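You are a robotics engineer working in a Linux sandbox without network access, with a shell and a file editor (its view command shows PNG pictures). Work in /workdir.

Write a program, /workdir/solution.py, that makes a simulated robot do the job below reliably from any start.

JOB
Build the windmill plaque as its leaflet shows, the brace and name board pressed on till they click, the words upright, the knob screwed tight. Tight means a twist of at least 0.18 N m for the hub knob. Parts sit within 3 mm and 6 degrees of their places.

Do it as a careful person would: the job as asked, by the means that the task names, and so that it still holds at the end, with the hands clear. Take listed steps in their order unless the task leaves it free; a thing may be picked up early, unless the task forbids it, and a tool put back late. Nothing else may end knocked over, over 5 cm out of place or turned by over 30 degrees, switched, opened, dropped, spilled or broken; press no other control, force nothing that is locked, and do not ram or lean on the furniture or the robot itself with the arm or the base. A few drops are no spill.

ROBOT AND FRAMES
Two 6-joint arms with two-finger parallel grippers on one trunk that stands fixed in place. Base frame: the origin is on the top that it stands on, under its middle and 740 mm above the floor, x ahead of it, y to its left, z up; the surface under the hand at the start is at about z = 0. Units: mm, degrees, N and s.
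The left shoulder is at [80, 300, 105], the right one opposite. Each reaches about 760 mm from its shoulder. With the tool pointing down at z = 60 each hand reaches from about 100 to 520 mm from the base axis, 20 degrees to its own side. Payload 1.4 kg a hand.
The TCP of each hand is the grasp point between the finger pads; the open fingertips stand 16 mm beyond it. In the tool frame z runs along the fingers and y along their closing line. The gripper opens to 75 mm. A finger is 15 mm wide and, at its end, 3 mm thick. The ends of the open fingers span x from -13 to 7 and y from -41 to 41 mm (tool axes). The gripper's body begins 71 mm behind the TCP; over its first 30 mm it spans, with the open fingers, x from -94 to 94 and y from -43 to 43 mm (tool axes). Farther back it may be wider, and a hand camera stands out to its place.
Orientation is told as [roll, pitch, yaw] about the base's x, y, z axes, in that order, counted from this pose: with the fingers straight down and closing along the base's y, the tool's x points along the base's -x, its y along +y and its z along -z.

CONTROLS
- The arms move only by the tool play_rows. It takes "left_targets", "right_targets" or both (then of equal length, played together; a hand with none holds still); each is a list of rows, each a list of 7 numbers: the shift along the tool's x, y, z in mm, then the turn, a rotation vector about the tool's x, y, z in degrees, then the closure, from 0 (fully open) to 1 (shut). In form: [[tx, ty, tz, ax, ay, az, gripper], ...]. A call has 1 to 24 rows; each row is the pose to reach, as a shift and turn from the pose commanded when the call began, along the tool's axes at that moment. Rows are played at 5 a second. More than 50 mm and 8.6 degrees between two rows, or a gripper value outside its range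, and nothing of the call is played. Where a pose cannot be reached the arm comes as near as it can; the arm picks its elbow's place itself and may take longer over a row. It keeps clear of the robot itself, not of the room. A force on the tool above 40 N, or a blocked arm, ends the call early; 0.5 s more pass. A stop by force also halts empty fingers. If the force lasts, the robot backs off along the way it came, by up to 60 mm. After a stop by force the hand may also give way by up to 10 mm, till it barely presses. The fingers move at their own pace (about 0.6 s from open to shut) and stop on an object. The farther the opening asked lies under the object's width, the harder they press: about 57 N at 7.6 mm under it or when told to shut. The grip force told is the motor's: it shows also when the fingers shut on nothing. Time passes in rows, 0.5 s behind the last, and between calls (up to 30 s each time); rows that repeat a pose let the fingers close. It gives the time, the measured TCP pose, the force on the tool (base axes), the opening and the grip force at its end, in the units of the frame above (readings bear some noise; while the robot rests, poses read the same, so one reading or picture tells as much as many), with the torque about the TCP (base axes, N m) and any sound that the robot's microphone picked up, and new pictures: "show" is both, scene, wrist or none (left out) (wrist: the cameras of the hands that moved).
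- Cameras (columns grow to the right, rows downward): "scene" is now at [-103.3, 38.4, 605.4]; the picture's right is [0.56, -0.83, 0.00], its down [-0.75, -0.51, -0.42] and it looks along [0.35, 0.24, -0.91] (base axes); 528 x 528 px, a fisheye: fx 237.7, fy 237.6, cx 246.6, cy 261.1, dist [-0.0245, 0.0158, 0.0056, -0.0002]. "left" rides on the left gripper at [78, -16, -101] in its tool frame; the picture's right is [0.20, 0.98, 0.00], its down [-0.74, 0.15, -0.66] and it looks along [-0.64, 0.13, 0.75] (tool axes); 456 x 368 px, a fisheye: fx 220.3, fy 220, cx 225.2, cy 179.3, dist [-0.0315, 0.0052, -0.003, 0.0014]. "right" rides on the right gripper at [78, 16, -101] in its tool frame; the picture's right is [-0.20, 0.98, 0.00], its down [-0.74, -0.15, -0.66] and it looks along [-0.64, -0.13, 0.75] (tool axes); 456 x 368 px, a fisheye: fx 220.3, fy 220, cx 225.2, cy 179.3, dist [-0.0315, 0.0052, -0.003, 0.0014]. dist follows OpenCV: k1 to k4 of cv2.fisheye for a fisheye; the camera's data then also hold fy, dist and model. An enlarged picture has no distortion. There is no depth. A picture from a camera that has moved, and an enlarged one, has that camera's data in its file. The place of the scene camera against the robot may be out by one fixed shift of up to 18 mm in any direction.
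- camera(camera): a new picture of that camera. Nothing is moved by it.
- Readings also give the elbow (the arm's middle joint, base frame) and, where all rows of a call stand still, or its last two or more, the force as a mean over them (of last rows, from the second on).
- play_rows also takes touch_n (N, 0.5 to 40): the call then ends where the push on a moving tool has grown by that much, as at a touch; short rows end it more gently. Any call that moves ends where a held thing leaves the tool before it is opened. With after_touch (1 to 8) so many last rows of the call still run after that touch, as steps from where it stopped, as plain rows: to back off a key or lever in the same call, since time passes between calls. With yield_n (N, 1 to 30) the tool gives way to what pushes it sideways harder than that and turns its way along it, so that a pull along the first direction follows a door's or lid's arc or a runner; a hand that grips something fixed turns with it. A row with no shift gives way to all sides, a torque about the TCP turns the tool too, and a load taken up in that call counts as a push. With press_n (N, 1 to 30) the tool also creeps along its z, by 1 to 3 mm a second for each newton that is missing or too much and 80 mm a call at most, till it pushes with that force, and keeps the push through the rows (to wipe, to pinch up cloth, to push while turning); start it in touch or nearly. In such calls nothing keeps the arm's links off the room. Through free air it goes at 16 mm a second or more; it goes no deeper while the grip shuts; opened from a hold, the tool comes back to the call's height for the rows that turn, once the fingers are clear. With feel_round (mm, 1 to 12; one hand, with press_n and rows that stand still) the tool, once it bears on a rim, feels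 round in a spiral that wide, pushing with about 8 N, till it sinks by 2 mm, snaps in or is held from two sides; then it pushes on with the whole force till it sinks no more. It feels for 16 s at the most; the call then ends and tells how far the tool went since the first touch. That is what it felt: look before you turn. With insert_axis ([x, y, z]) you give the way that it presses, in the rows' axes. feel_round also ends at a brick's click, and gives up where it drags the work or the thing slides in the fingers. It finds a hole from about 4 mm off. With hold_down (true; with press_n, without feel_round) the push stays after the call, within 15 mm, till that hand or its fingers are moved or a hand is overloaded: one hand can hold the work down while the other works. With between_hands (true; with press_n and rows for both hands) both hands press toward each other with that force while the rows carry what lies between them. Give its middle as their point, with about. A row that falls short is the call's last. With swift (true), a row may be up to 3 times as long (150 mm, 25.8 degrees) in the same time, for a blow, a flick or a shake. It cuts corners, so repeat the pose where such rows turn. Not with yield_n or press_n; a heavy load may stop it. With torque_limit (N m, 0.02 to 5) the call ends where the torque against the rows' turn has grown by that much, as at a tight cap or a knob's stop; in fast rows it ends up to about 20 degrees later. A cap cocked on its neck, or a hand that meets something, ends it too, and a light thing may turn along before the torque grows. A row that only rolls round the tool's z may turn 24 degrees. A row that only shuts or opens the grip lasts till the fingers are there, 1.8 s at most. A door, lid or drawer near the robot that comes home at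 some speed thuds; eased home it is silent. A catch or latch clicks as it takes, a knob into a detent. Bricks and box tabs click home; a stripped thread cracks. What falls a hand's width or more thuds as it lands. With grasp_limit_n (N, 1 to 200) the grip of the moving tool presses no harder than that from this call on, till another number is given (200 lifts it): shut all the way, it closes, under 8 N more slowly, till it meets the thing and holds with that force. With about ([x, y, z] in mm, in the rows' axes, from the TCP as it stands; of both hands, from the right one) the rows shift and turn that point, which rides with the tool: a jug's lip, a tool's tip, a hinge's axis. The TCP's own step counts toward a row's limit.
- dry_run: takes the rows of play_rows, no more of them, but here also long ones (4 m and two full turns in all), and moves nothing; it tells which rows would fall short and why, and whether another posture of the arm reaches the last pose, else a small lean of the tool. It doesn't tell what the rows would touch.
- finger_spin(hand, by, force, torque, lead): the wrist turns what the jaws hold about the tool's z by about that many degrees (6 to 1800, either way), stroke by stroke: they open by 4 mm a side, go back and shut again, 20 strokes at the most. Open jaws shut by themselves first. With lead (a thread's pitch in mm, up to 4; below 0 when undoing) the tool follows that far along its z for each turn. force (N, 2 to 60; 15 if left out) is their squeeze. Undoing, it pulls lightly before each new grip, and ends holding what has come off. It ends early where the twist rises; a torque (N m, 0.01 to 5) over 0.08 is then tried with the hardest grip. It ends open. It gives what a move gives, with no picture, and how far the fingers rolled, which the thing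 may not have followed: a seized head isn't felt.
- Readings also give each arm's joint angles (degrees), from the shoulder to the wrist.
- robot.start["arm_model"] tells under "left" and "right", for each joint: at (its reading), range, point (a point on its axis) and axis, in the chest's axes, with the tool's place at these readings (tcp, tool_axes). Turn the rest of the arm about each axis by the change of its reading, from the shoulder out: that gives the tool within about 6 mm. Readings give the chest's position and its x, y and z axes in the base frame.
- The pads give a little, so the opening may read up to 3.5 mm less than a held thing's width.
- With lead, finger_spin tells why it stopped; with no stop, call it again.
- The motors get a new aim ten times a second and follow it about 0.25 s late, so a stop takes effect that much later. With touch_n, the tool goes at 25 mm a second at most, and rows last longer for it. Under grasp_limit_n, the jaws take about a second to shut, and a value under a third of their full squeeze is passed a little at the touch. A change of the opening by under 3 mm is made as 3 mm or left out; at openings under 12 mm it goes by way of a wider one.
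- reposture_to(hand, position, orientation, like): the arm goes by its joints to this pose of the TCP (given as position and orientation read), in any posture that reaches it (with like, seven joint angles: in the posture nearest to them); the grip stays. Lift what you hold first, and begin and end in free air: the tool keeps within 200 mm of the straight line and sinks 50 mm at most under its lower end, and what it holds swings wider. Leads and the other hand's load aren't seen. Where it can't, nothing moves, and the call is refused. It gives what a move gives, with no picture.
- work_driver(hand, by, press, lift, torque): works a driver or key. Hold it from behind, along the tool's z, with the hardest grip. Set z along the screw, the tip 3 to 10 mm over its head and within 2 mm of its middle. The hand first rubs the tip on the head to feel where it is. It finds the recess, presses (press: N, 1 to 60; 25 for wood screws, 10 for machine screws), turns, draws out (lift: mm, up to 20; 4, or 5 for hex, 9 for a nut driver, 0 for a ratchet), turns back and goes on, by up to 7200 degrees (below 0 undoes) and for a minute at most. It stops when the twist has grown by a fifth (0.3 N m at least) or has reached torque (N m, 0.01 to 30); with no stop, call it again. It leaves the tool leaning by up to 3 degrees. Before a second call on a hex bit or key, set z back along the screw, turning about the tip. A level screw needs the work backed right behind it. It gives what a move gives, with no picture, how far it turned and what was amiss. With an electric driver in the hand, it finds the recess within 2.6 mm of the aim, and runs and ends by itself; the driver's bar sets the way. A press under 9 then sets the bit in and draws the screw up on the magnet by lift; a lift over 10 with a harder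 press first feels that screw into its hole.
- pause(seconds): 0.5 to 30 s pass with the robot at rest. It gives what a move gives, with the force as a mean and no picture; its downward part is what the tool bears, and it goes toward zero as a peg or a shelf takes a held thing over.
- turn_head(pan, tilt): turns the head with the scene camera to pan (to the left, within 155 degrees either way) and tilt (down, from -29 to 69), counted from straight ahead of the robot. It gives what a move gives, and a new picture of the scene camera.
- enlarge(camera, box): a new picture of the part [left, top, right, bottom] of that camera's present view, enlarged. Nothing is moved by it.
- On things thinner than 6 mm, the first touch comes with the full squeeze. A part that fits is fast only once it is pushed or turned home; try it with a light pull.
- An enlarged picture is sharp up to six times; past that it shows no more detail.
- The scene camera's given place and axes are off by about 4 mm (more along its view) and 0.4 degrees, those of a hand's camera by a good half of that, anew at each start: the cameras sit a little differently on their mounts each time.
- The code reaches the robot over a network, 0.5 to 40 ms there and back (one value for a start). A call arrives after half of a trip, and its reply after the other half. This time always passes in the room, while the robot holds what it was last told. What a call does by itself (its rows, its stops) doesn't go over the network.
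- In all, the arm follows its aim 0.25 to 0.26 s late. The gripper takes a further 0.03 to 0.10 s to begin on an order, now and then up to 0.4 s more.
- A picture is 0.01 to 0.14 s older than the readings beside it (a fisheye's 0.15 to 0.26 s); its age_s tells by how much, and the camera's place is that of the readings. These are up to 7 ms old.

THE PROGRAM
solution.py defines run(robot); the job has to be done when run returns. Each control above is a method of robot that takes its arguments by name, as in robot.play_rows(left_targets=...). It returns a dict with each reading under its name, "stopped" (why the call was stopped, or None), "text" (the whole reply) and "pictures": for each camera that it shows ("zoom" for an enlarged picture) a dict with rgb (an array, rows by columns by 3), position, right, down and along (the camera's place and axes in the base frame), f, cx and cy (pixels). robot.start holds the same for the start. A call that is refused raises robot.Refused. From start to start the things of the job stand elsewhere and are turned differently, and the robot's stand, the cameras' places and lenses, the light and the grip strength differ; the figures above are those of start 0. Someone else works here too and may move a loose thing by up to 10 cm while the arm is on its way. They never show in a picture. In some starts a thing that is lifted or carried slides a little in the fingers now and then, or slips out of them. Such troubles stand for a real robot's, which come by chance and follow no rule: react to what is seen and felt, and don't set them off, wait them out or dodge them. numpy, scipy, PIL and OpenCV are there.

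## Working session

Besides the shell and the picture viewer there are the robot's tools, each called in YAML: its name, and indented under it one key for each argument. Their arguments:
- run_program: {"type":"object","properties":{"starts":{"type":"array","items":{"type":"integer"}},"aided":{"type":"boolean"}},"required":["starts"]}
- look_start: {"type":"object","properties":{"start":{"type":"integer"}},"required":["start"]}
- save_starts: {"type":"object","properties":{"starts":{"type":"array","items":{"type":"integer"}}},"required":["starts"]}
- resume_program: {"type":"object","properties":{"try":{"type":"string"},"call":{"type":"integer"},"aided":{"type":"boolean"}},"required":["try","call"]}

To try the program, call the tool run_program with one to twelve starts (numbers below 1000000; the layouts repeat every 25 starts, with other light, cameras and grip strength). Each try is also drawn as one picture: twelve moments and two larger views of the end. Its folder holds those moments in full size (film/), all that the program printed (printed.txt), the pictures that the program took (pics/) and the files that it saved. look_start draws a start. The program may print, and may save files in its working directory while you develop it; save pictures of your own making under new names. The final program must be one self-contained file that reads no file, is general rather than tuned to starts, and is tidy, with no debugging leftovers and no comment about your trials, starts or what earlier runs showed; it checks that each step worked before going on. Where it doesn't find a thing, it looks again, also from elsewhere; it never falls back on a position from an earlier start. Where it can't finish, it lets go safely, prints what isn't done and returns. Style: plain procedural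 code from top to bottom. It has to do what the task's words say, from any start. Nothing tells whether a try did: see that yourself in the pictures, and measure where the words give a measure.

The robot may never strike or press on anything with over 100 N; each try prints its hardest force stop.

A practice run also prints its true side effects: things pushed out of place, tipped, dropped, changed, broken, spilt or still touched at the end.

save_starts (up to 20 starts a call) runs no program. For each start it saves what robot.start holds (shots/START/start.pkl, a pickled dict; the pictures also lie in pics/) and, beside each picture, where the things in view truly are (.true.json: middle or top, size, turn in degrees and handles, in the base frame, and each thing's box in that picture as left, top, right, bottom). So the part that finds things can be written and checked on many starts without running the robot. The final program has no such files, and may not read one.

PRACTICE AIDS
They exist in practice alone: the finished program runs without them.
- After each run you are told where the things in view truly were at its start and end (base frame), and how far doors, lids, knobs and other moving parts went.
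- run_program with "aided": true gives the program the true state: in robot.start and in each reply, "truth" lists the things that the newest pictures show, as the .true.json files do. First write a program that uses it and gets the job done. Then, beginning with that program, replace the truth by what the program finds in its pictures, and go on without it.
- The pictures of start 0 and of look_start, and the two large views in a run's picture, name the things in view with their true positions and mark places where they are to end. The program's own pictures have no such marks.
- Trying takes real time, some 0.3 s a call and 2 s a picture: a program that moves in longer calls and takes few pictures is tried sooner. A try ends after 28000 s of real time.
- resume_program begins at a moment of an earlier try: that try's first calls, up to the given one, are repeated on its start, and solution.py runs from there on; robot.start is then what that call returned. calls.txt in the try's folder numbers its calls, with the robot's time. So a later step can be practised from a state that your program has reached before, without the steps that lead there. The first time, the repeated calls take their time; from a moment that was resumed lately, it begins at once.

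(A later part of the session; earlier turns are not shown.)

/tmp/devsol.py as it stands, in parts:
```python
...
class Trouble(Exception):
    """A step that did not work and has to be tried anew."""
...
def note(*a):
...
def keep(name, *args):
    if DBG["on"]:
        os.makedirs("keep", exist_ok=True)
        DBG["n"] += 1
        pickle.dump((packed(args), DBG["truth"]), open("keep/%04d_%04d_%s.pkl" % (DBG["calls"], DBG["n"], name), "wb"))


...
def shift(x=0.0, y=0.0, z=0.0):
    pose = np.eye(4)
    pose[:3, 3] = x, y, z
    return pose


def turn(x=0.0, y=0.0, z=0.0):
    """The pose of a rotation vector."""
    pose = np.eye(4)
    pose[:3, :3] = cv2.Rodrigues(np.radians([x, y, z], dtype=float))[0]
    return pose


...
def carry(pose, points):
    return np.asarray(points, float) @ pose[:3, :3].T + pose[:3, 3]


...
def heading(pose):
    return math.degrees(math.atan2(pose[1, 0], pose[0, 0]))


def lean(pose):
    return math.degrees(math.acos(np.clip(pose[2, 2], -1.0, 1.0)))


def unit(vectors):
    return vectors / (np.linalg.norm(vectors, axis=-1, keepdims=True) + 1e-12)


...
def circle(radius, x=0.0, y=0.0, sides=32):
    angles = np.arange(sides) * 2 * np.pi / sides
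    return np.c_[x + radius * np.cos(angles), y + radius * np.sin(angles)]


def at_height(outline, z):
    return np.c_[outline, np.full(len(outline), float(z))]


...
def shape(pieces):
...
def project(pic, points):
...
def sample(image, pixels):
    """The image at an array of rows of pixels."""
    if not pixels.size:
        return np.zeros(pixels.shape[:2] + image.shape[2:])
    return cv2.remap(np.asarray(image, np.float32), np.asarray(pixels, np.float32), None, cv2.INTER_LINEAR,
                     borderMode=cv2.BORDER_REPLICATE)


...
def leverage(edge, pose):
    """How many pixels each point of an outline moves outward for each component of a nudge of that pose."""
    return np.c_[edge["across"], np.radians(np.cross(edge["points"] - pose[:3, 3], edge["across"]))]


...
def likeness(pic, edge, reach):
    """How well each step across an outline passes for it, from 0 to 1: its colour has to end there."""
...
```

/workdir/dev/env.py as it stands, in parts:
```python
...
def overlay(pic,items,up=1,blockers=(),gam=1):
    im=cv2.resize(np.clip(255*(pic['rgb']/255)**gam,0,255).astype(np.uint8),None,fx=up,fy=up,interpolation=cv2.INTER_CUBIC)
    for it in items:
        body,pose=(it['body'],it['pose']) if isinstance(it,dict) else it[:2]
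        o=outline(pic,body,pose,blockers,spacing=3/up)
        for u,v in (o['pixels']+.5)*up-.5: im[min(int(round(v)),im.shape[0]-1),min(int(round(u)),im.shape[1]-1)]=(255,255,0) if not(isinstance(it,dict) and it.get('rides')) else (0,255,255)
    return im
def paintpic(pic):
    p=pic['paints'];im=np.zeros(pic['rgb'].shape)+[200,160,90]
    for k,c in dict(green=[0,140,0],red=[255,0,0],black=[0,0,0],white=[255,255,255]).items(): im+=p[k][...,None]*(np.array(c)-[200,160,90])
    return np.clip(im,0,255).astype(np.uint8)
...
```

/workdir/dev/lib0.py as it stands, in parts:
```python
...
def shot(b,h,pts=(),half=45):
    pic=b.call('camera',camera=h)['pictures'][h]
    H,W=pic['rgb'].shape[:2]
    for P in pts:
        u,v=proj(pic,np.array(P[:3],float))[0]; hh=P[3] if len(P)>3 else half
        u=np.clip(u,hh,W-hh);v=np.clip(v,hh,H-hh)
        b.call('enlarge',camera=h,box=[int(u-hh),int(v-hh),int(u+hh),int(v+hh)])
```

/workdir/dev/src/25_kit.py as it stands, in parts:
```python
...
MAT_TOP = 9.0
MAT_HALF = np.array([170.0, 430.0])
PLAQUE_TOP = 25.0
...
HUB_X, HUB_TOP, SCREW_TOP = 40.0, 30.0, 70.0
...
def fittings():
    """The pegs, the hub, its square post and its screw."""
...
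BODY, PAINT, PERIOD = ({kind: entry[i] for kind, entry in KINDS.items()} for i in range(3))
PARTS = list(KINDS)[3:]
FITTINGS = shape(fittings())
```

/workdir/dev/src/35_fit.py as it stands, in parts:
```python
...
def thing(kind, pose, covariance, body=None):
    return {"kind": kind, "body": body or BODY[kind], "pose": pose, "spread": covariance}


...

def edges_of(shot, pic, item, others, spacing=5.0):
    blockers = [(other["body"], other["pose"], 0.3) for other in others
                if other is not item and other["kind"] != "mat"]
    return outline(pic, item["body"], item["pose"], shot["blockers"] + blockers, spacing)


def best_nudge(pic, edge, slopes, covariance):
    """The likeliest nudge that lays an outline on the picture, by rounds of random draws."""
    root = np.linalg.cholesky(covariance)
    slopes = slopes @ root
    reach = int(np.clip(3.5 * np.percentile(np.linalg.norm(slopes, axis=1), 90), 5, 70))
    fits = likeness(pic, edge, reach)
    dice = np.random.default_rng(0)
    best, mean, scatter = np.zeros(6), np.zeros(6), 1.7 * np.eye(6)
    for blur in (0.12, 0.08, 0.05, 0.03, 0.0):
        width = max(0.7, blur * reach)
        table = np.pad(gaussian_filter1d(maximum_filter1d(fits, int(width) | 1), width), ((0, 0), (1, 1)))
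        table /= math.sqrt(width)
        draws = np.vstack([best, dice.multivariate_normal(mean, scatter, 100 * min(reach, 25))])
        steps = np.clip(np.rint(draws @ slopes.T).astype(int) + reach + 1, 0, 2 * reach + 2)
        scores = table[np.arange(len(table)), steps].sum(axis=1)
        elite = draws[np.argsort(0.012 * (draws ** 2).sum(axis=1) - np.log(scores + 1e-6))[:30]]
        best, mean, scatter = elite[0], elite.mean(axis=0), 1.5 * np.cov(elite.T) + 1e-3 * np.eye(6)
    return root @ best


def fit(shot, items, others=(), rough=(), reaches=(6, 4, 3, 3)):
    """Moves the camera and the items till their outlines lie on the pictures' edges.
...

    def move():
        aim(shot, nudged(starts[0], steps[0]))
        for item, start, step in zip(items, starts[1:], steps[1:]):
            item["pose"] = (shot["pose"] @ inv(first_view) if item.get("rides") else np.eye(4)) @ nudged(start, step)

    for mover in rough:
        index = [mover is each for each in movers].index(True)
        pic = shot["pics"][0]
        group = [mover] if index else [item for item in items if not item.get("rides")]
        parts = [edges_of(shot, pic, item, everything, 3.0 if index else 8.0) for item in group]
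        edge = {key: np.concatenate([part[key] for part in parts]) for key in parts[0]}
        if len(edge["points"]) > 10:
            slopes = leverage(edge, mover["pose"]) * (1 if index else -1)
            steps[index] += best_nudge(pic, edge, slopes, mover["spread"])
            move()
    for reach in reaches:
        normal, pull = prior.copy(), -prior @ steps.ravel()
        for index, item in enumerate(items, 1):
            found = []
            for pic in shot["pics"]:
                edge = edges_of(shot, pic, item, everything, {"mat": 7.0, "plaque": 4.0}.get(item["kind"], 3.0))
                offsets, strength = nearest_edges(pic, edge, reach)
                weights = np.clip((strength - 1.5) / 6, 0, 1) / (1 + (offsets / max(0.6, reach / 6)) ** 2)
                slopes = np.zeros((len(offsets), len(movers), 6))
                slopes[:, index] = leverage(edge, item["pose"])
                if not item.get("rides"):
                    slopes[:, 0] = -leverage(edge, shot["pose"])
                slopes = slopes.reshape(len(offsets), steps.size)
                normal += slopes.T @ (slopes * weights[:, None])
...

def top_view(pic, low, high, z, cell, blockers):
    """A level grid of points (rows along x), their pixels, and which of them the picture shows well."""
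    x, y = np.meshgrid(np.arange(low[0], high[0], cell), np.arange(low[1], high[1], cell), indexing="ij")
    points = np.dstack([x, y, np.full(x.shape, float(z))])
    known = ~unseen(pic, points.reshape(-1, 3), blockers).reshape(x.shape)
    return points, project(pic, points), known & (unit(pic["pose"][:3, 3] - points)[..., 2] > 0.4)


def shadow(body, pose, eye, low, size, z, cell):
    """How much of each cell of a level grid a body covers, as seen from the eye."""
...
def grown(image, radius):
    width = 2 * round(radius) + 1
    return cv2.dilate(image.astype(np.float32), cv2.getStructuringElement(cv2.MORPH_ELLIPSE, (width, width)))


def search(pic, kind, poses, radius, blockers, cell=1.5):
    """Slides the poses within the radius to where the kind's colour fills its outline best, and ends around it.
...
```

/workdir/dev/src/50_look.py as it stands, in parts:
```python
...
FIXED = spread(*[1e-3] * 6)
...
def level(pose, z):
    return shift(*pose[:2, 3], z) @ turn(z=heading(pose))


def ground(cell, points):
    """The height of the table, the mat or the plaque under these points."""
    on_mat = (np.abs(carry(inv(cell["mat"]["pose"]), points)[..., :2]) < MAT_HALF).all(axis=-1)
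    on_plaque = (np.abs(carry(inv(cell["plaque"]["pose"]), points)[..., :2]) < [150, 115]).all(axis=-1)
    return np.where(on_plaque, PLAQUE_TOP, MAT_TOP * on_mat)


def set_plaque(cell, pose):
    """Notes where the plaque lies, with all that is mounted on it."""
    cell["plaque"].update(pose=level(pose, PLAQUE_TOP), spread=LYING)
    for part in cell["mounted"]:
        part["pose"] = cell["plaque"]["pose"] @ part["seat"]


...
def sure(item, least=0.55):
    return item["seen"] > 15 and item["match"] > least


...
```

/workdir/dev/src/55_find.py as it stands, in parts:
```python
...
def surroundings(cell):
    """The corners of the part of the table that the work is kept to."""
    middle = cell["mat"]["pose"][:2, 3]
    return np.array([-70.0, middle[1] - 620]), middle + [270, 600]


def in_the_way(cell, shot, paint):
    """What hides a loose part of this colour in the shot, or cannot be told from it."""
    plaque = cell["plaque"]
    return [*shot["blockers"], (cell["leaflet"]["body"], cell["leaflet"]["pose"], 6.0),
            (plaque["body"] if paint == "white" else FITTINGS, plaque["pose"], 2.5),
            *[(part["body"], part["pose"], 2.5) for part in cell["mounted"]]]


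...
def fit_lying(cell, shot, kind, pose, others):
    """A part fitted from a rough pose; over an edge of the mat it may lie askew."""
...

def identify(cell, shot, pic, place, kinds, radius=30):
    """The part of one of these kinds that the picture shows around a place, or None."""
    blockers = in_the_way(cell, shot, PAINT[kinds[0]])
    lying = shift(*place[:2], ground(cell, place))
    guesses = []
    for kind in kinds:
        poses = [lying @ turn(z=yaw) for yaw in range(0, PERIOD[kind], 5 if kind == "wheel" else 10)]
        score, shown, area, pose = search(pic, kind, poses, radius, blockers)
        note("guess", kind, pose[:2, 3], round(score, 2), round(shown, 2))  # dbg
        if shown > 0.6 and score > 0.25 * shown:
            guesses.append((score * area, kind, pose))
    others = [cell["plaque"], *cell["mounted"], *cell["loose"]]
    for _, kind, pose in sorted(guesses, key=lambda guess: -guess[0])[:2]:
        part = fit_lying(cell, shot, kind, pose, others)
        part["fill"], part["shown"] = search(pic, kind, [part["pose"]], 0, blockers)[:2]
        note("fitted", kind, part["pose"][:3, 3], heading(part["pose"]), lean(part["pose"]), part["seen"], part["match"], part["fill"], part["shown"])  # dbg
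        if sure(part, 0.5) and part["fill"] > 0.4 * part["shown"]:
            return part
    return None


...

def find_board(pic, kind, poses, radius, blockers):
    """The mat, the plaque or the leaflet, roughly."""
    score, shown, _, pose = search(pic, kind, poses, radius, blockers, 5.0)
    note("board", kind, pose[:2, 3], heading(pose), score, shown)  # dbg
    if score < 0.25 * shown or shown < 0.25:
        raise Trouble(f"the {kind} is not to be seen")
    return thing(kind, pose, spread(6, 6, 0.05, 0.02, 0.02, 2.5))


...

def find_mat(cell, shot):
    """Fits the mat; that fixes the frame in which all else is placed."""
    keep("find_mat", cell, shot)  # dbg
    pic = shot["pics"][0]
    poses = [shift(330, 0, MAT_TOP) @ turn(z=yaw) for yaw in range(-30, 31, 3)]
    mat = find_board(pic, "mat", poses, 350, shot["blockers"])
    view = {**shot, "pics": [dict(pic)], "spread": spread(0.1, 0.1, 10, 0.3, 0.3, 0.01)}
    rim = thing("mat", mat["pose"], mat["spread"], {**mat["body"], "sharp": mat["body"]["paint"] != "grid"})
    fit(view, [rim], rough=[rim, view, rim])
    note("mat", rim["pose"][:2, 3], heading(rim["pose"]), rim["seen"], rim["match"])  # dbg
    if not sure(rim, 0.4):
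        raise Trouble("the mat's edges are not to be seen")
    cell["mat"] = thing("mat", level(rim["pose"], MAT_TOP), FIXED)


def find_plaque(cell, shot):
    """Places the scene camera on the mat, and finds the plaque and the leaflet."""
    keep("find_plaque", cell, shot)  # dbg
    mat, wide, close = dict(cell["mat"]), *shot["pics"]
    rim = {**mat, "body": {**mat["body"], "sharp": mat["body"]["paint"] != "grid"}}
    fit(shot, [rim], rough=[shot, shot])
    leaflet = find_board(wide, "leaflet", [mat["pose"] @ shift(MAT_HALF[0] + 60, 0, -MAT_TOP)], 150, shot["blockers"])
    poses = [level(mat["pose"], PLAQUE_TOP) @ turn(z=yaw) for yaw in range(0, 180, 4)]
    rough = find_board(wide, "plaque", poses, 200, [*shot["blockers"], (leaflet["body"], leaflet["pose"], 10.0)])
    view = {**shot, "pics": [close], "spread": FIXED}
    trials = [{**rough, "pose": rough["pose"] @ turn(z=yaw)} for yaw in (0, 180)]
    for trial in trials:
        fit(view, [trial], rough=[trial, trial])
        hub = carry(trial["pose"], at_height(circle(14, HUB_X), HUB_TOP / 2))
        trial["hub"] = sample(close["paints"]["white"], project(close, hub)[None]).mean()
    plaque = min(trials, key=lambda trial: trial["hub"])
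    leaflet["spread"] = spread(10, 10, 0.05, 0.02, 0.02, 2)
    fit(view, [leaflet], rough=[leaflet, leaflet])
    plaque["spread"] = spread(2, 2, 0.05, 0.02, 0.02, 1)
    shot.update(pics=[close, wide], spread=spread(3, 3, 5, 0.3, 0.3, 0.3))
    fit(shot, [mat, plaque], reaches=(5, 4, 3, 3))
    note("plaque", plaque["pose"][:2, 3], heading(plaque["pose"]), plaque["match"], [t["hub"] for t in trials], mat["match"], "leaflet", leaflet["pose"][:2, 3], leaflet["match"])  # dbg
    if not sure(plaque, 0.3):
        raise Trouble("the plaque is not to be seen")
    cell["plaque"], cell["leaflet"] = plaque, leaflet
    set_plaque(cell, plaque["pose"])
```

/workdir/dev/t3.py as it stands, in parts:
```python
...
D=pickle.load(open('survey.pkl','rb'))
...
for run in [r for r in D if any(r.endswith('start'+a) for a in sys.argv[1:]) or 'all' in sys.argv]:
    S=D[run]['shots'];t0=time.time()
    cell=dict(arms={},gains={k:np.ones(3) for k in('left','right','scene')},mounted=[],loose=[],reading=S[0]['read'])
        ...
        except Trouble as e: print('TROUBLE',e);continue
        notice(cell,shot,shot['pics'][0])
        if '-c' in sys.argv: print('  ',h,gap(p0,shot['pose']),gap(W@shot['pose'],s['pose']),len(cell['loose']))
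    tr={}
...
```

View /workdir/pics/m.png

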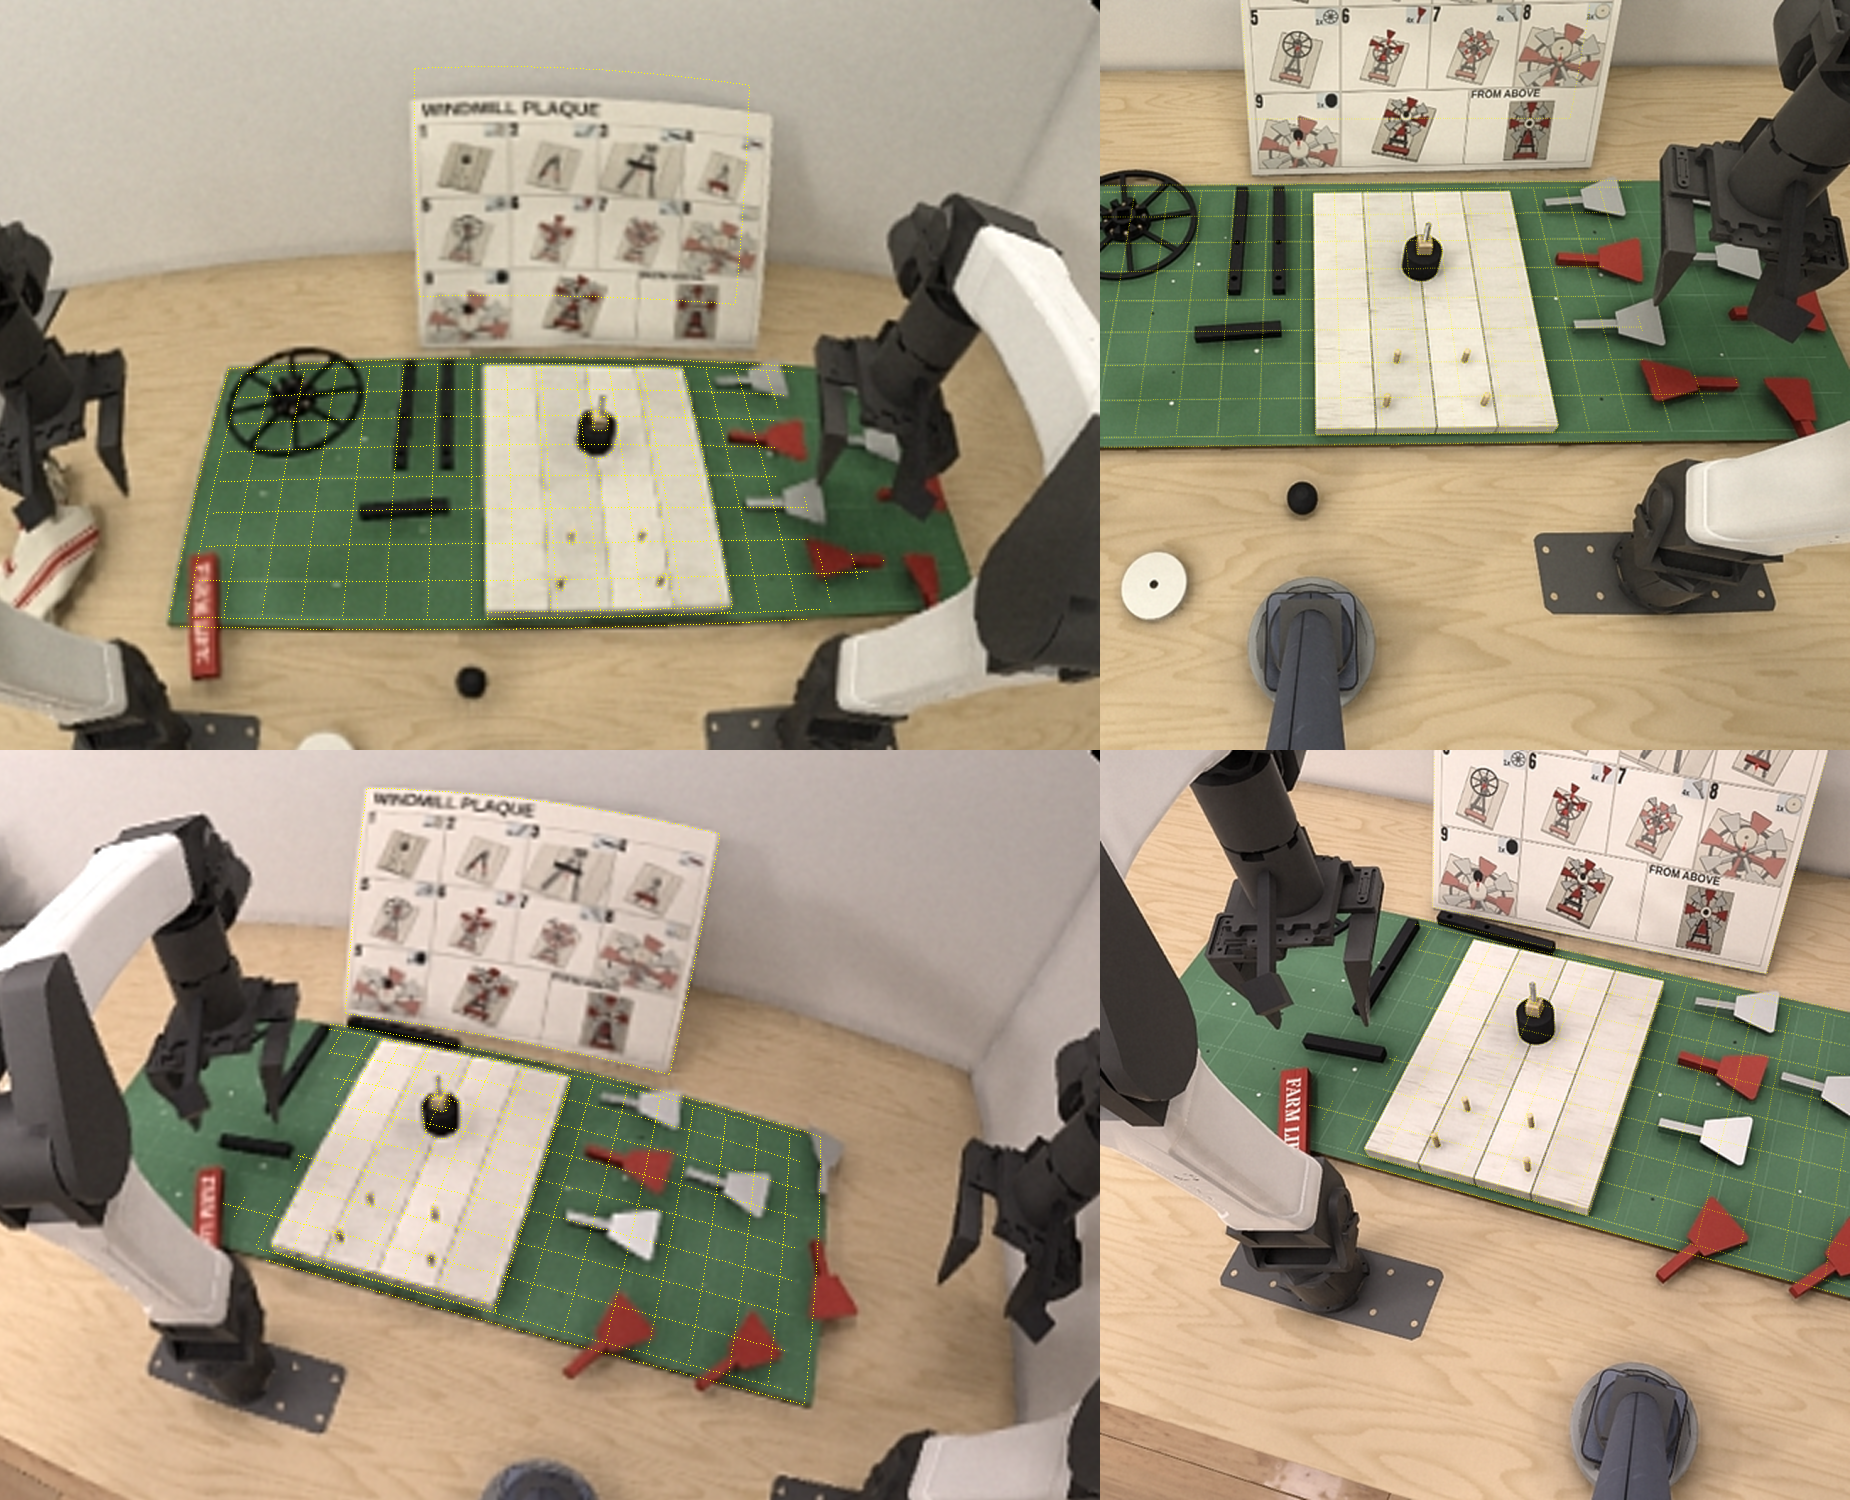

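```bash
. /workdir/dev/rc; python3 - <<'E'
p='src/35_fit.py';t=open(p).read()
a=t.index('def best_nudge(');b=t.index('    dice = np')
t=t[:a]+'''def best_nudge(outlines, pose, covariance):
    """The likeliest nudge of a pose that lays outlines (picture, edge) on their pictures, by rounds of draws."""
    root = np.linalg.cholesky(covariance)
    slopes = np.vstack([leverage(edge, pose) for _, edge in outlines]) @ root
    if len(slopes) < 10:
        return np.zeros(6)
    reach = int(np.clip(3.5 * np.percentile(np.linalg.norm(slopes, axis=1), 90), 5, 70))
    fits = np.vstack([likeness(pic, edge, reach) for pic, edge in outlines])
'''+t[b:]
a=t.index('        pic = shot["pics"][0]\n        group');b=t.index('    for reach in reaches:')
t=t[:a]+'''        group = [mover] if index else [item for item in items if not item.get("rides")]
        outlines = [(pic, edges_of(shot, pic, item, everything)) for pic in shot["pics"] for item in group]
        steps[index] += best_nudge(outlines, mover["pose"], mover["spread"]) * (1 if index else -1)
        move()
'''+t[b:]
t=t.replace('''def edges_of(shot, pic, item, others, spacing=5.0):
''','''def edges_of(shot, pic, item, others):
    spacing = {"mat": 8.0, "plaque": 5.0}.get(item["kind"], 3.0) * (1.0 if pic["dist"] is not None else 1.5)
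''')
t=t.replace('edge = edges_of(shot, pic, item, everything, {"mat": 7.0, "plaque": 4.0}.get(item["kind"], 3.0))','edge = edges_of(shot, pic, item, everything)')
open(p,'w').write(t)

p='src/55_find.py';t=open(p).read()
a=t.index('def identify(');b=t.index('def find_board(')
t=t[:a]+'''def appraise(cell, shot, pic, part):
    """Notes how well a part's colour fills its outline, how much of it shows, and the area that this explains."""
    blockers = in_the_way(cell, shot, PAINT[part["kind"]])
    part["fill"], part["shown"], area, _ = search(pic, part["kind"], [part["pose"]], 3, blockers)
    part["merit"] = part["fill"] * area
    return part


def identify(cell, shot, pic, place, kinds, radius=30):
    """The part of one of these kinds that the picture shows around a place, or None."""
    blockers = in_the_way(cell, shot, PAINT[kinds[0]])
    lying = shift(*place[:2], ground(cell, place))
    guesses = []
    for kind in kinds:
        poses = [lying @ turn(z=yaw) for yaw in range(0, PERIOD[kind], 5 if kind == "wheel" else 10)]
        score, shown, area, pose = search(pic, kind, poses, radius, blockers)
        note("guess", kind, pose[:2, 3], round(score, 2), round(shown, 2))  # dbg
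        if shown > 0.6 and score > 0.2 * shown:
            guesses.append((score * area, kind, pose))
    others = [cell["plaque"], *cell["mounted"]]
    parts = [appraise(cell, shot, pic, fit_lying(cell, shot, kind, pose, others))
             for _, kind, pose in sorted(guesses, key=lambda guess: -guess[0])[:2]]
    for part in parts: note("fitted", part["kind"], part["pose"][:3, 3], heading(part["pose"]), lean(part["pose"]), part["seen"], part["match"], part["fill"], part["shown"], part["merit"])  # dbg
    parts = [part for part in parts if sure(part, 0.5) and part["fill"] > 0.35 * part["shown"]]
    return max(parts, key=lambda part: part["merit"], default=None)


def footprint(part, eye, low, size, cell):
    return shadow(part["body"], part["pose"], eye, low, size, 15.0, cell) > 0.3


def notice(cell, shot, pic):
    """Notes the loose parts that the picture shows, and strikes off those that it should show but does not."""
    keep("notice", cell, shot, pic)  # dbg
    view, eye = {**shot, "pics": [pic]}, pic["pose"][:3, 3]
    low, high = surroundings(cell)
    size = 3.0
    for paint in ("black", "red", "white"):
        points, pixels, known = top_view(pic, low, high, 15.0, size, in_the_way(cell, shot, paint))
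        free = (sample(pic["paints"][paint], pixels) > 0.5) & known
        noted = [(part, footprint(part, eye, low, known.shape, size))
                 for part in cell["loose"] if PAINT[part["kind"]] == paint]
        for part, own in noted:
            if known[own].sum() > 0.9 * own.sum():
                appraise(cell, shot, pic, part)
            if known[own].sum() > 0.5 * own.sum() and free[own].sum() < 0.15 * known[own].sum():
                note("gone", part["kind"], part["pose"][:3, 3])  # dbg
                strike(cell, part)
        kinds = [kind for kind in PARTS if PAINT[kind] == paint]
        solid = cv2.morphologyEx(free.astype(np.uint8), cv2.MORPH_OPEN, np.ones((2, 2), np.uint8))
        _, blobs, sizes, _ = cv2.connectedComponentsWithStats(grown(solid, 1).astype(np.uint8))
        for blob in 1 + np.argsort(-sizes[1:, cv2.CC_STAT_AREA]):
            while 300 < (left := (blobs == blob) & free).sum() * size ** 2 < 12000:
                middle = (points[left].min(axis=0) + points[left].max(axis=0)) / 2
                part = identify(cell, view, pic, middle, kinds, 20 + np.ptp(points[left], axis=0).max() / 4)
                own = part and footprint(part, eye, low, known.shape, size)
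                if not part or (own & left).sum() * size ** 2 < 200:
                    break
                free &= grown(own, 3) == 0
                rivals = [other for other, area in noted if (area & own).sum() > 0.15 * min(area.sum(), own.sum())]
                if all(part["merit"] > 0.95 * rival["merit"] for rival in rivals):
                    strike(cell, *rivals)
                    cell["loose"].append(part)


def strike(cell, *parts):
    cell["loose"] = [other for other in cell["loose"] if not any(other is part for part in parts)]


'''+t[b:]
a=t.index('def find_mat(');
t=t[:a]+'''def find_mat(cell, shot):
    """Fits the mat; that fixes the frame in which all else is placed."""
    keep("find_mat", cell, shot)  # dbg
    pic = shot["pics"][0]
    poses = [shift(330, 0, MAT_TOP) @ turn(z=yaw) for yaw in range(-30, 31, 3)]
    mat = find_board(pic, "mat", poses, 350, shot["blockers"])
    view = {**shot, "pics": [dict(pic)], "spread": spread(0.1, 0.1, 10, 0.3, 0.3, 0.01)}
    rim = thing("rim", mat["pose"], mat["spread"], MAT_RIM)
    fit(view, [rim], rough=[rim, view, rim])
    note("mat", rim["pose"][:2, 3], heading(rim["pose"]), rim["seen"], rim["match"])  # dbg
    if not sure(rim, 0.4):
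        raise Trouble("the mat's edges are not to be seen")
    cell["mat"] = thing("mat", level(rim["pose"], MAT_TOP), FIXED)


def find_plaque(cell, shot):
    """Places the scene camera on the mat, and finds the plaque and the leaflet."""
    keep("find_plaque", cell, shot)  # dbg
    mat, wide, close = dict(cell["mat"]), *shot["pics"]
    fit(shot, [thing("rim", mat["pose"], FIXED, MAT_RIM)], rough=[shot, shot])
    leaflet = find_board(wide, "leaflet", [mat["pose"] @ shift(MAT_HALF[0] + 30, 0, -MAT_TOP)], 40, shot["blockers"])
    poses = [level(mat["pose"], PLAQUE_TOP) @ turn(z=yaw) for yaw in range(0, 180, 4)]
    rough = find_board(wide, "plaque", poses, 200, [*shot["blockers"], (leaflet["body"], leaflet["pose"], 10.0)])
    view = {**shot, "pics": [close], "spread": FIXED}
    trials = [{**rough, "pose": rough["pose"] @ turn(z=yaw)} for yaw in (0, 180)]
    for trial in trials:
        fit(view, [trial], rough=[trial, trial])
        hub = carry(trial["pose"], at_height(circle(14, HUB_X), HUB_TOP / 2))
        trial["hub"] = sample(close["paints"]["white"], project(close, hub)[None]).mean()
    plaque = min(trials, key=lambda trial: trial["hub"])
    leaflet["spread"] = spread(15, 20, 0.05, 0.02, 0.02, 2)
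    fit({**shot, "spread": FIXED}, [leaflet], rough=[leaflet, leaflet])
    before = shot["pose"]
    shot["spread"] = spread(3, 6, 5, 0.3, 0.3, 0.3)
    fit(shot, [mat], [plaque], [shot], reaches=(3,))
    plaque.update(pose=level(shot["pose"] @ inv(before) @ plaque["pose"], PLAQUE_TOP),
                  spread=spread(3, 3, 0.05, 0.02, 0.02, 1))
    shot["spread"] = spread(3, 3, 5, 0.3, 0.3, 0.3)
    fit(shot, [mat, plaque], rough=[plaque], reaches=(5, 4, 3, 3))
    note("plaque", plaque["pose"][:2, 3], heading(plaque["pose"]), plaque["match"], [t["hub"] for t in trials], mat["match"], "leaflet", leaflet["pose"][:2, 3], leaflet["match"])  # dbg
    if not sure(plaque, 0.3):
        raise Trouble("the plaque is not to be seen")
    cell["plaque"], cell["leaflet"] = plaque, leaflet
    set_plaque(cell, plaque["pose"])


'''
open(p,'w').write(t)
p='src/25_kit.py';t=open(p).read()
t=t.replace('FITTINGS = shape(fittings())\n','FITTINGS = shape(fittings())\nMAT_RIM = {**BODY["mat"], "sharp": BODY["mat"]["paint"] != "grid"}\n')
open(p,'w').write(t)
p='src/50_look.py';t=open(p).read()
t=t.replace('item["seen"] > 15','item["seen"] > 10')
open(p,'w').write(t)
E
(python3 t3.py 2 4 6 12 15 16 > /tmp/a.txt 2>&1 & python3 t3.py 19 0 3 8 10 > /tmp/b.txt 2>&1; wait); cat /tmp/a.txt /tmp/b.txt
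```

```text
009_start2 frame [-7.37  4.91  0.28] plaque [ 0.3  -0.11  0.05] leaf [211.27 -10.37] 0.90 t 1.2
   missed silver sail [517.0, -469.0, 19.0] 0
   off name board [204.0, 203.0, 15.0] 1.3 -0.6 tilt 5/0
   false silver sail [ 534.38 -472.91   -0.04] 0.59 0.46 0.82
   scene found 8 all 15 t 24.0
009_start4 frame [-8.65 -3.95 -0.04] plaque [ 0.13 -0.15  0.01] leaf [207.93 -33.82] 0.93 t 1.0
   off red sail [175.0, -242.0, 18.0] 10.1 -9.3 tilt 5/11
   off red sail [190.0, -405.0, 19.0] 0.5 -0.3 tilt 11/0
   missed silver sail [524.0, -435.0, 18.0] 17
   missed cover [167.0, 237.0, 12.0] 13
   off brace [305.0, 125.0, 15.0] 11.7 -1.6 tilt 0/0
   false cover [169.61 254.43  -0.03] 0.57 0.62 1.00
   scene found 11 all 14 t 21.7
009_start6 frame [18.37 -9.14 -0.64] plaque [ 0.3  -0.13  0.01] leaf [199.2  -21.93] 0.90 t 1.1
   off leg [430.0, 35.0, 15.0] 4.1 -0.4 tilt 0/0
   false silver sail [ 538.43 -115.37   12.57] 0.72 0.74 0.82
   false silver sail [ 409.39 -489.38    8.99] 0.54 0.78 1.00
   scene found 8 all 17 t 27.3
009_start12 frame [ 4.95 -8.58  0.31] plaque [ 0.29 -0.14 -0.01] leaf [214.46 -18.16] 0.91 t 1.1
   missed wheel [402.0, 275.0, 17.0] 0
   missed silver sail [512.0, -489.0, 19.0] 0
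   off brace [297.0, 83.0, 15.0] 11.5 -0.5 tilt 0/0
   off knob [156.0, 178.0, 19.0] 2.0 0.3 tilt 2/22
   false knob [401.41 279.48   9.05] 0.55 0.68 1.00
   false silver sail [ 527.32 -499.02    3.14] 0.86 0.68 1.00
   scene found 8 all 15 t 24.0
009_start15 frame [-8.76 -3.2  -0.16] plaque [ 0.02 -0.08  0.01] leaf [205.15 -11.83] 0.91 t 1.1
   missed silver sail [521.0, -508.0, 19.0] 0
   false silver sail [ 530.39 -551.85   -0.5 ] 0.73 0.79 0.87
   false silver sail [ 533.54 -520.22   -0.05] 0.74 0.68 0.94
   scene found 8 all 16 t 21.2
009_start16 frame [  6.42 -16.53  -0.47] plaque [-0.11  0.05 -0.06] leaf [216.47   9.22] 0.90 t 1.1
   off red sail [186.0, -400.0, 19.0] 2.4 -0.8 tilt 8/0
   off cover [154.0, 132.0, 11.0] 14.2 -0.4 tilt 0/12
   off brace [296.0, 124.0, 15.0] 5.7 2.5 tilt 0/0
   scene found 12 all 15 t 22.8
009_start19 frame [-11.4   12.52  -0.07] plaque [ 0.35 -0.09 -0.01] leaf [210.08 -15.93] 0.91 t 1.2
   off leg [430.0, 135.0, 15.0] 4.1 -0.5 tilt 0/0
   missed silver sail [513.0, -457.0, 16.0] 30
   off brace [305.0, 175.0, 15.0] 5.9 2.2 tilt 0/0
   off knob [167.0, 152.0, 19.0] 7.3 -0.1 tilt 0/25
   scene found 10 all 14 t 22.8
010_start0 frame [  0.2  -22.01  -0.21] plaque [ 0.22  0.09 -0.03] leaf [207.01 -20.6 ] 0.89 t 1.0
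   missed wheel [506.0, 550.0, 17.0] 0
   off red sail [189.0, -141.0, 19.0] 1.7 -0.3 tilt 15/0
   off red sail [301.0, -228.0, 19.0] 3.9 0.8 tilt 5/0
   missed name board [200.0, 402.0, 15.0] 0
   off cover [156.0, 556.0, 10.0] 3.7 -0.2 tilt 0/10
   false brace [522.04 564.14   1.23] 0.59 0.69 1.00
   false red sail [175.14 398.88  -0.02] 0.68 0.40 0.82
   false silver sail [538.48  15.67   4.94] 0.74 0.39 0.74
   scene found 9 all 16 t 21.2
010_start3 frame [-5.38  6.85 -0.47] plaque [-0.14  0.01  0.07] leaf [194.77  -8.52] 0.84 t 1.0
   missed wheel [467.0, 587.0, 17.0] 0
   off silver sail [264.0, -67.0, 19.0] 4.1 -6.8 tilt 0/0
   off silver sail [475.0, -166.0, 19.0] 8.8 -2.1 tilt 14/0
   missed name board [243.0, 576.0, 15.0] 0
   false brace [481.99 595.54   0.84] 0.70 0.69 1.00
   scene found 9 all 14 t 20.5
010_start8 frame [ -8.78 -11.44   0.26] plaque [-0.18  0.1   0.01] leaf [195.88  -9.66] 0.87 t 1.1
   missed wheel [437.0, 619.0, 17.0] 0
   off name board [210.0, 609.0, 15.0] 1.9 -1.2 tilt 8/0
   false knob [442.28 604.38   8.99] 0.62 0.66 1.00
   scene found 9 all 15 t 19.5
010_start10 frame [11.12  1.43  0.12] plaque [ 0.23 -0.29  0.09] leaf [202.02 -10.7 ] 0.91 t 1.0
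   off leg [430.0, 335.0, 15.0] 5.3 2.4 tilt 0/0
   missed wheel [483.0, 507.0, 17.0] 0
   off knob [165.0, 488.0, 19.0] 0.8 0.1 tilt 2/22
   false knob [476.61 500.79   9.01] 0.66 0.74 1.00
   scene found 9 all 15 t 20.1
```

```bash
. /workdir/dev/rc; python3 - <<'E'
t=open('t3.py').read()
t=t.replace("        notice(cell,shot,shot['pics'][0])\n","        notice(cell,shot,shot['pics'][0]);views+=[np.vstack([overlay(shot['pics'][0],cell['loose']+[cell['plaque']],1,shot['blockers']),paintpic(shot['pics'][0])])]\n")
t=t.replace("S=D[run]['shots'];","S=D[run]['shots'];views=[];")
t+="    if '-w' in sys.argv: cv2.imwrite('/workdir/pics/m.png',np.hstack(views[:4] if '-l' in sys.argv else views[4:])[...,::-1])\n"
open('t3.py','w').write(t)
E
python3 t3.py 12 -w -l -v | grep -E "wheel|camera"
```

```text
guess wheel [371.    84.76] -0.5 1.0
guess wheel [371.    84.76] -0.5 1.0
guess wheel [306.5   78.76] -0.62 1.0
guess wheel [387.5  275.26] -0.12 0.25
guess wheel [152.   215.26] -0.31 0.42
guess wheel [396.5  284.26] 0.26 0.92
fitted wheel [395.97 283.94   9.01] 13.55 0.19 165 0.96 0.27976596 0.9169091 2866.4197
guess wheel [396.5  284.26] 0.26 0.92
fitted wheel [395.97 283.94   9.01] 13.55 0.19 165 0.96 0.27976596 0.9169091 2866.4197
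guess wheel [371.    84.76] -0.51 1.0
guess wheel [396.5  284.26] 0.28 0.92
fitted wheel [395.97 283.94   9.01] 13.55 0.19 165 0.96 0.27976596 0.9169091 2866.4197
guess wheel [371.    86.26] -0.51 1.0
guess wheel [306.5   80.26] -0.62 1.0
guess wheel [128.   213.76] -0.64 0.69
camera left [-3.51  8.15 -2.72 -0.84  0.64  0.62] plaque 211 0.86
guess wheel [366.5  110.26] -0.46 0.91
guess wheel [366.5  110.26] -0.46 0.91
guess wheel [251.   134.26] -0.21 0.29
camera left [ 0.43  0.92  0.03 -0.35 -0.05  0.24] plaque 72 0.85
guess wheel [362.    -6.74] -0.34 0.44
guess wheel [368.    39.76] -0.38 0.79
guess wheel [296.    48.76] -0.38 0.69
guess wheel [429.5  263.26] -0.11 0.17
guess wheel [143.   213.76] -0.42 0.52
camera left [-2.44 -0.02  1.96 -0.22 -0.21  0.03] plaque 31 0.71
guess wheel [396.5  284.26] 0.33 0.96
fitted wheel [395.85 284.51   9.08] 13.58 0.27 384 0.90 0.33240655 0.9617892 3153.8308
guess wheel [365.    21.76] -0.32 0.72
guess wheel [362.    39.76] -0.35 0.78
guess wheel [396.5  284.26] 0.32 0.96
fitted wheel [395.85 284.51   9.08] 13.58 0.27 384 0.90 0.33240655 0.9617892 3153.8308
guess wheel [254.    62.26] -0.14 0.21
guess wheel [332.   -12.74] -0.16 0.23
camera left [0. 0. 0. 0. 0. 0.] plaque 0 0.00
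camera right [-4.5  12.   -1.72 -0.84 -1.56  0.41] plaque 207 0.96
guess wheel [335.    66.76] -0.34 0.44
guess wheel [414.5   99.76] -0.1 0.25
guess wheel [123.5  224.26] -0.38 0.5
guess wheel [452.   131.26] -0.1 0.26
camera right [ 0.55 -0.03 -0.42 -0.27 -0.14 -0.17] plaque 211 0.98
guess wheel [332.   132.76] -0.11 0.18
guess wheel [423.5   96.76] -0.12 0.22
camera right [-0.05 -0.79  1.55  0.65 -0.24  0.12] plaque 131 0.79
guess wheel [398.   102.76] -0.07 0.23
guess wheel [438.5  134.26] -0.02 0.25
camera right [-0.71 -0.46  0.7   0.51 -0.43 -0.13] plaque 0 0.00
   missed wheel [402.0, 275.0, 17.0] 0
```

View /workdir/pics/m.png

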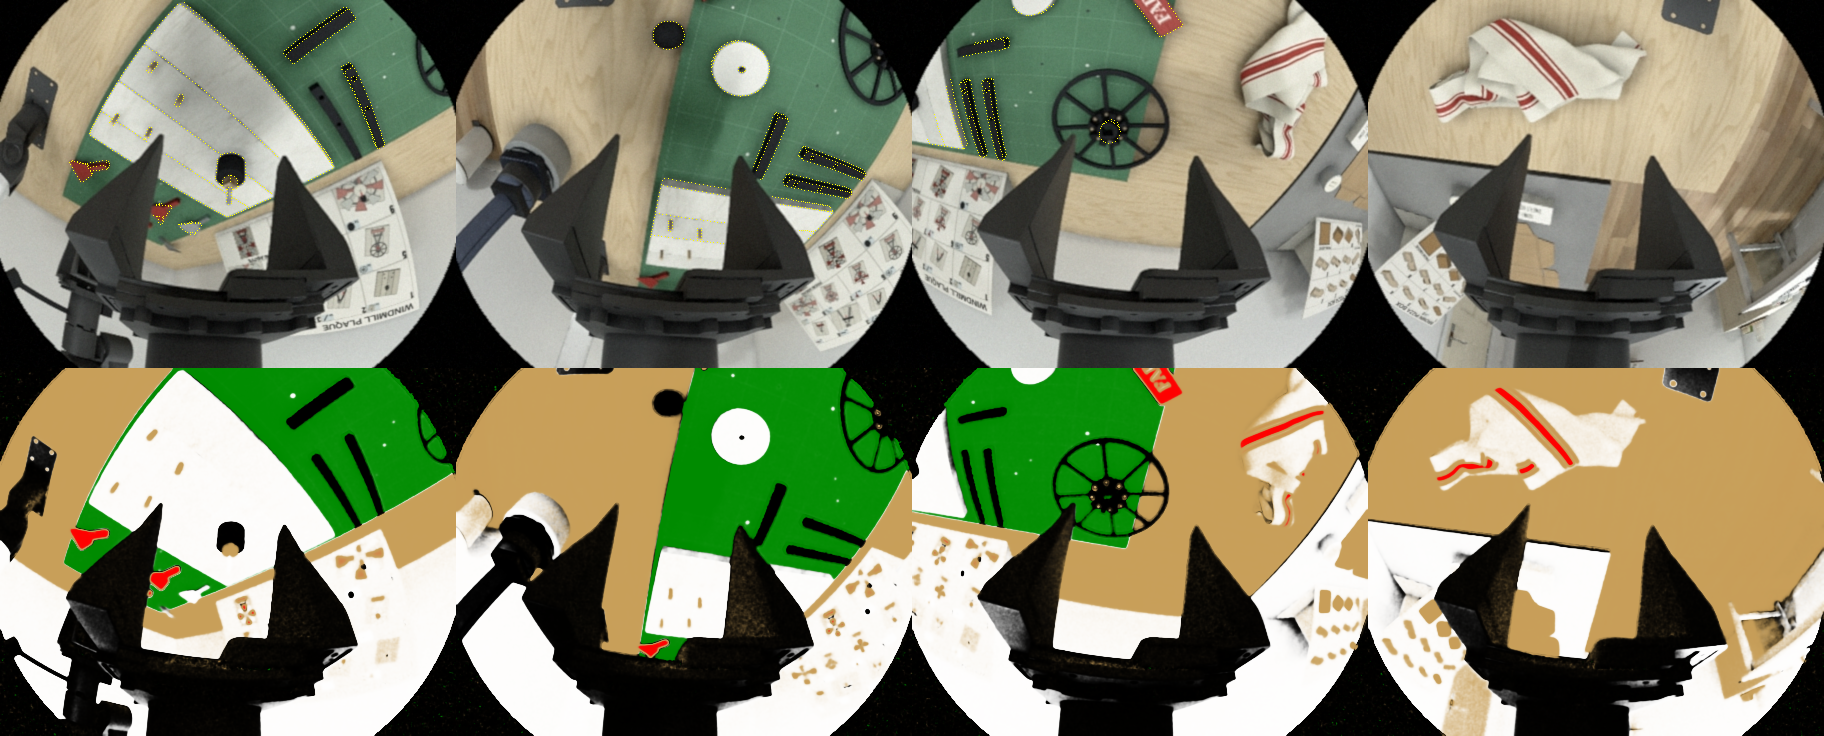

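```bash
. /workdir/dev/rc; python3 - <<'E'
p='src/35_fit.py';t=open(p).read()
t=t.replace('''def top_view(''','''def sharpness(pic, points):
    """The picture's pixels per mm on level ground at these points."""
    ways = pic["pose"][:3, 3] - points
    return pic["focal"][0] * ways[..., 2] / (ways ** 2).sum(axis=-1)


def top_view(''')
t=t.replace('known & (unit(pic["pose"][:3, 3] - points)[..., 2] > 0.4)','known & (sharpness(pic, points) > (0.27 if cell < 4 else 0.1))')
open(p,'w').write(t)
p='src/55_find.py';t=open(p).read()
t=t.replace('''    part["merit"] = part["fill"] * area
''','''    part["merit"], part["sharp"] = part["fill"] * area, sharpness(pic, part["pose"][:3, 3])
''')
t=t.replace('sure(part, 0.5) and part["fill"] > 0.35 * part["shown"]]','sure(part, 0.5) and part["fill"] > max(0.2, 1.0 - part["match"]) * part["shown"]]')
t=t.replace('''    parts = [part for part in parts if sure(part, 0.5) and part["fill"] > max(0.2, 1.0 - part["match"]) * part["shown"]]''','''    parts = [part for part in parts if sure(part, 0.5) and part["fill"] > max(0.2, 1 - part["match"]) * part["shown"]]''')
t=t.replace('if known[own].sum() > 0.9 * own.sum():','if known[own].sum() > 0.9 * own.sum() and sharpness(pic, part["pose"][:3, 3]) > 0.8 * part["sharp"]:')
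t=t.replace('''                if all(part["merit"] > 0.95 * rival["merit"] for rival in rivals):''','''                if all(part["merit"] > (0.9 if part["sharp"] > 0.8 * rival["sharp"] else 1.4) * rival["merit"]
                       for rival in rivals):''')
t=t.replace('if shown > 0.6 and score > 0.2 * shown:','if shown > 0.6 and score > 0.12 * shown:')
open(p,'w').write(t)
E
(python3 t3.py 2 4 6 12 15 16 > /tmp/a.txt 2>&1 & python3 t3.py 19 0 3 8 10 > /tmp/b.txt 2>&1; wait); cat /tmp/a.txt /tmp/b.txt | cut -c1-100
```

```text
009_start2 frame [-7.37  4.91  0.28] plaque [ 0.3  -0.11  0.05] leaf [211.27 -10.37] 0.90 t 1.3
   missed silver sail [517.0, -469.0, 19.0] 0
   false silver sail [ 534.28 -471.51   -2.34] 0.84 0.36 0.64
   scene found 9 all 15 t 20.5
009_start4 frame [-8.65 -3.95 -0.04] plaque [ 0.13 -0.15  0.01] leaf [207.93 -33.82] 0.93 t 1.1
   off leg [496.0, 179.0, 15.0] 6.8 1.3 tilt 5/0
   off red sail [190.0, -405.0, 19.0] 0.5 -0.3 tilt 11/0
   missed silver sail [524.0, -435.0, 18.0] 17
   off cover [167.0, 237.0, 12.0] 4.7 -0.0 tilt 0/13
   scene found 12 all 14 t 18.7
009_start6 frame [18.37 -9.14 -0.64] plaque [ 0.3  -0.13  0.01] leaf [199.16 -21.92] 0.90 t 1.0
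   off leg [430.0, 35.0, 15.0] 4.4 -0.8 tilt 0/0
   false silver sail [ 537.54 -118.73   12.39] 0.62 0.62 0.68
   false cover [ 529.9  -128.45    2.97] 0.74 0.52 0.55
   false silver sail [ 519.7  -102.76    7.83] 0.52 0.93 0.98
   false silver sail [ 409.47 -489.43    8.99] 0.54 0.78 1.00
   scene found 9 all 19 t 20.7
009_start12 frame [ 4.95 -8.58  0.31] plaque [ 0.29 -0.14 -0.01] leaf [214.45 -18.16] 0.91 t 0.9
   missed silver sail [512.0, -489.0, 19.0] 0
   off knob [156.0, 178.0, 19.0] 2.0 0.3 tilt 2/22
   scene found 9 all 14 t 17.4
009_start15 frame [-8.76 -3.2  -0.16] plaque [ 0.02 -0.08  0.01] leaf [205.14 -11.83] 0.91 t 1.0
   missed silver sail [521.0, -508.0, 19.0] 0
   scene found 9 all 14 t 16.7
009_start16 frame [  6.42 -16.53  -0.47] plaque [-0.11  0.05 -0.06] leaf [216.47   9.23] 0.90 t 1.0
   off red sail [186.0, -400.0, 19.0] 2.3 -0.8 tilt 8/0
   off cover [154.0, 132.0, 11.0] 1.4 -0.5 tilt 0/12
   scene found 10 all 15 t 17.4
009_start19 frame [-11.4   12.52  -0.07] plaque [ 0.35 -0.09 -0.01] leaf [210.06 -15.93] 0.91 t 1.3
   missed silver sail [513.0, -457.0, 16.0] 30
   off knob [167.0, 152.0, 19.0] 0.5 -0.1 tilt 2/25
   scene found 10 all 14 t 20.4
010_start0 frame [  0.2  -22.01  -0.21] plaque [ 0.22  0.09 -0.03] leaf [207.01 -20.6 ] 0.89 t 1.1
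   missed wheel [506.0, 550.0, 17.0] 0
   off red sail [189.0, -141.0, 19.0] 1.8 -0.3 tilt 15/0
   off red sail [301.0, -228.0, 19.0] 3.9 0.8 tilt 5/0
   off cover [156.0, 556.0, 10.0] 3.6 -0.2 tilt 0/10
   false knob [485.95 557.5    8.98] 0.71 0.54 0.74
   scene found 9 all 15 t 17.1
010_start3 frame [-5.38  6.85 -0.47] plaque [-0.14  0.01  0.07] leaf [194.72  -8.52] 0.84 t 1.1
   missed wheel [467.0, 587.0, 17.0] 0
   off silver sail [475.0, -166.0, 19.0] 8.8 -1.9 tilt 14/0
   missed name board [243.0, 576.0, 15.0] 0
   false brace [479.97 602.63   4.8 ] 0.60 0.52 0.79
   scene found 9 all 14 t 17.6
010_start8 frame [ -8.78 -11.44   0.26] plaque [-0.18  0.1   0.01] leaf [195.84  -9.66] 0.87 t 1.0
   off silver sail [446.0, -159.0, 19.0] 5.7 -1.8 tilt 43/0
   off name board [210.0, 609.0, 15.0] 1.9 -1.2 tilt 10/0
   scene found 9 all 15 t 14.8
010_start10 frame [11.12  1.43  0.12] plaque [ 0.23 -0.28  0.09] leaf [201.99 -10.71] 0.91 t 1.0
   missed wheel [483.0, 507.0, 17.0] 0
   off knob [165.0, 488.0, 19.0] 0.8 0.1 tilt 2/22
   false knob [464.54 514.81   9.  ] 0.64 0.51 0.77
   scene found 9 all 15 t 14.5
```

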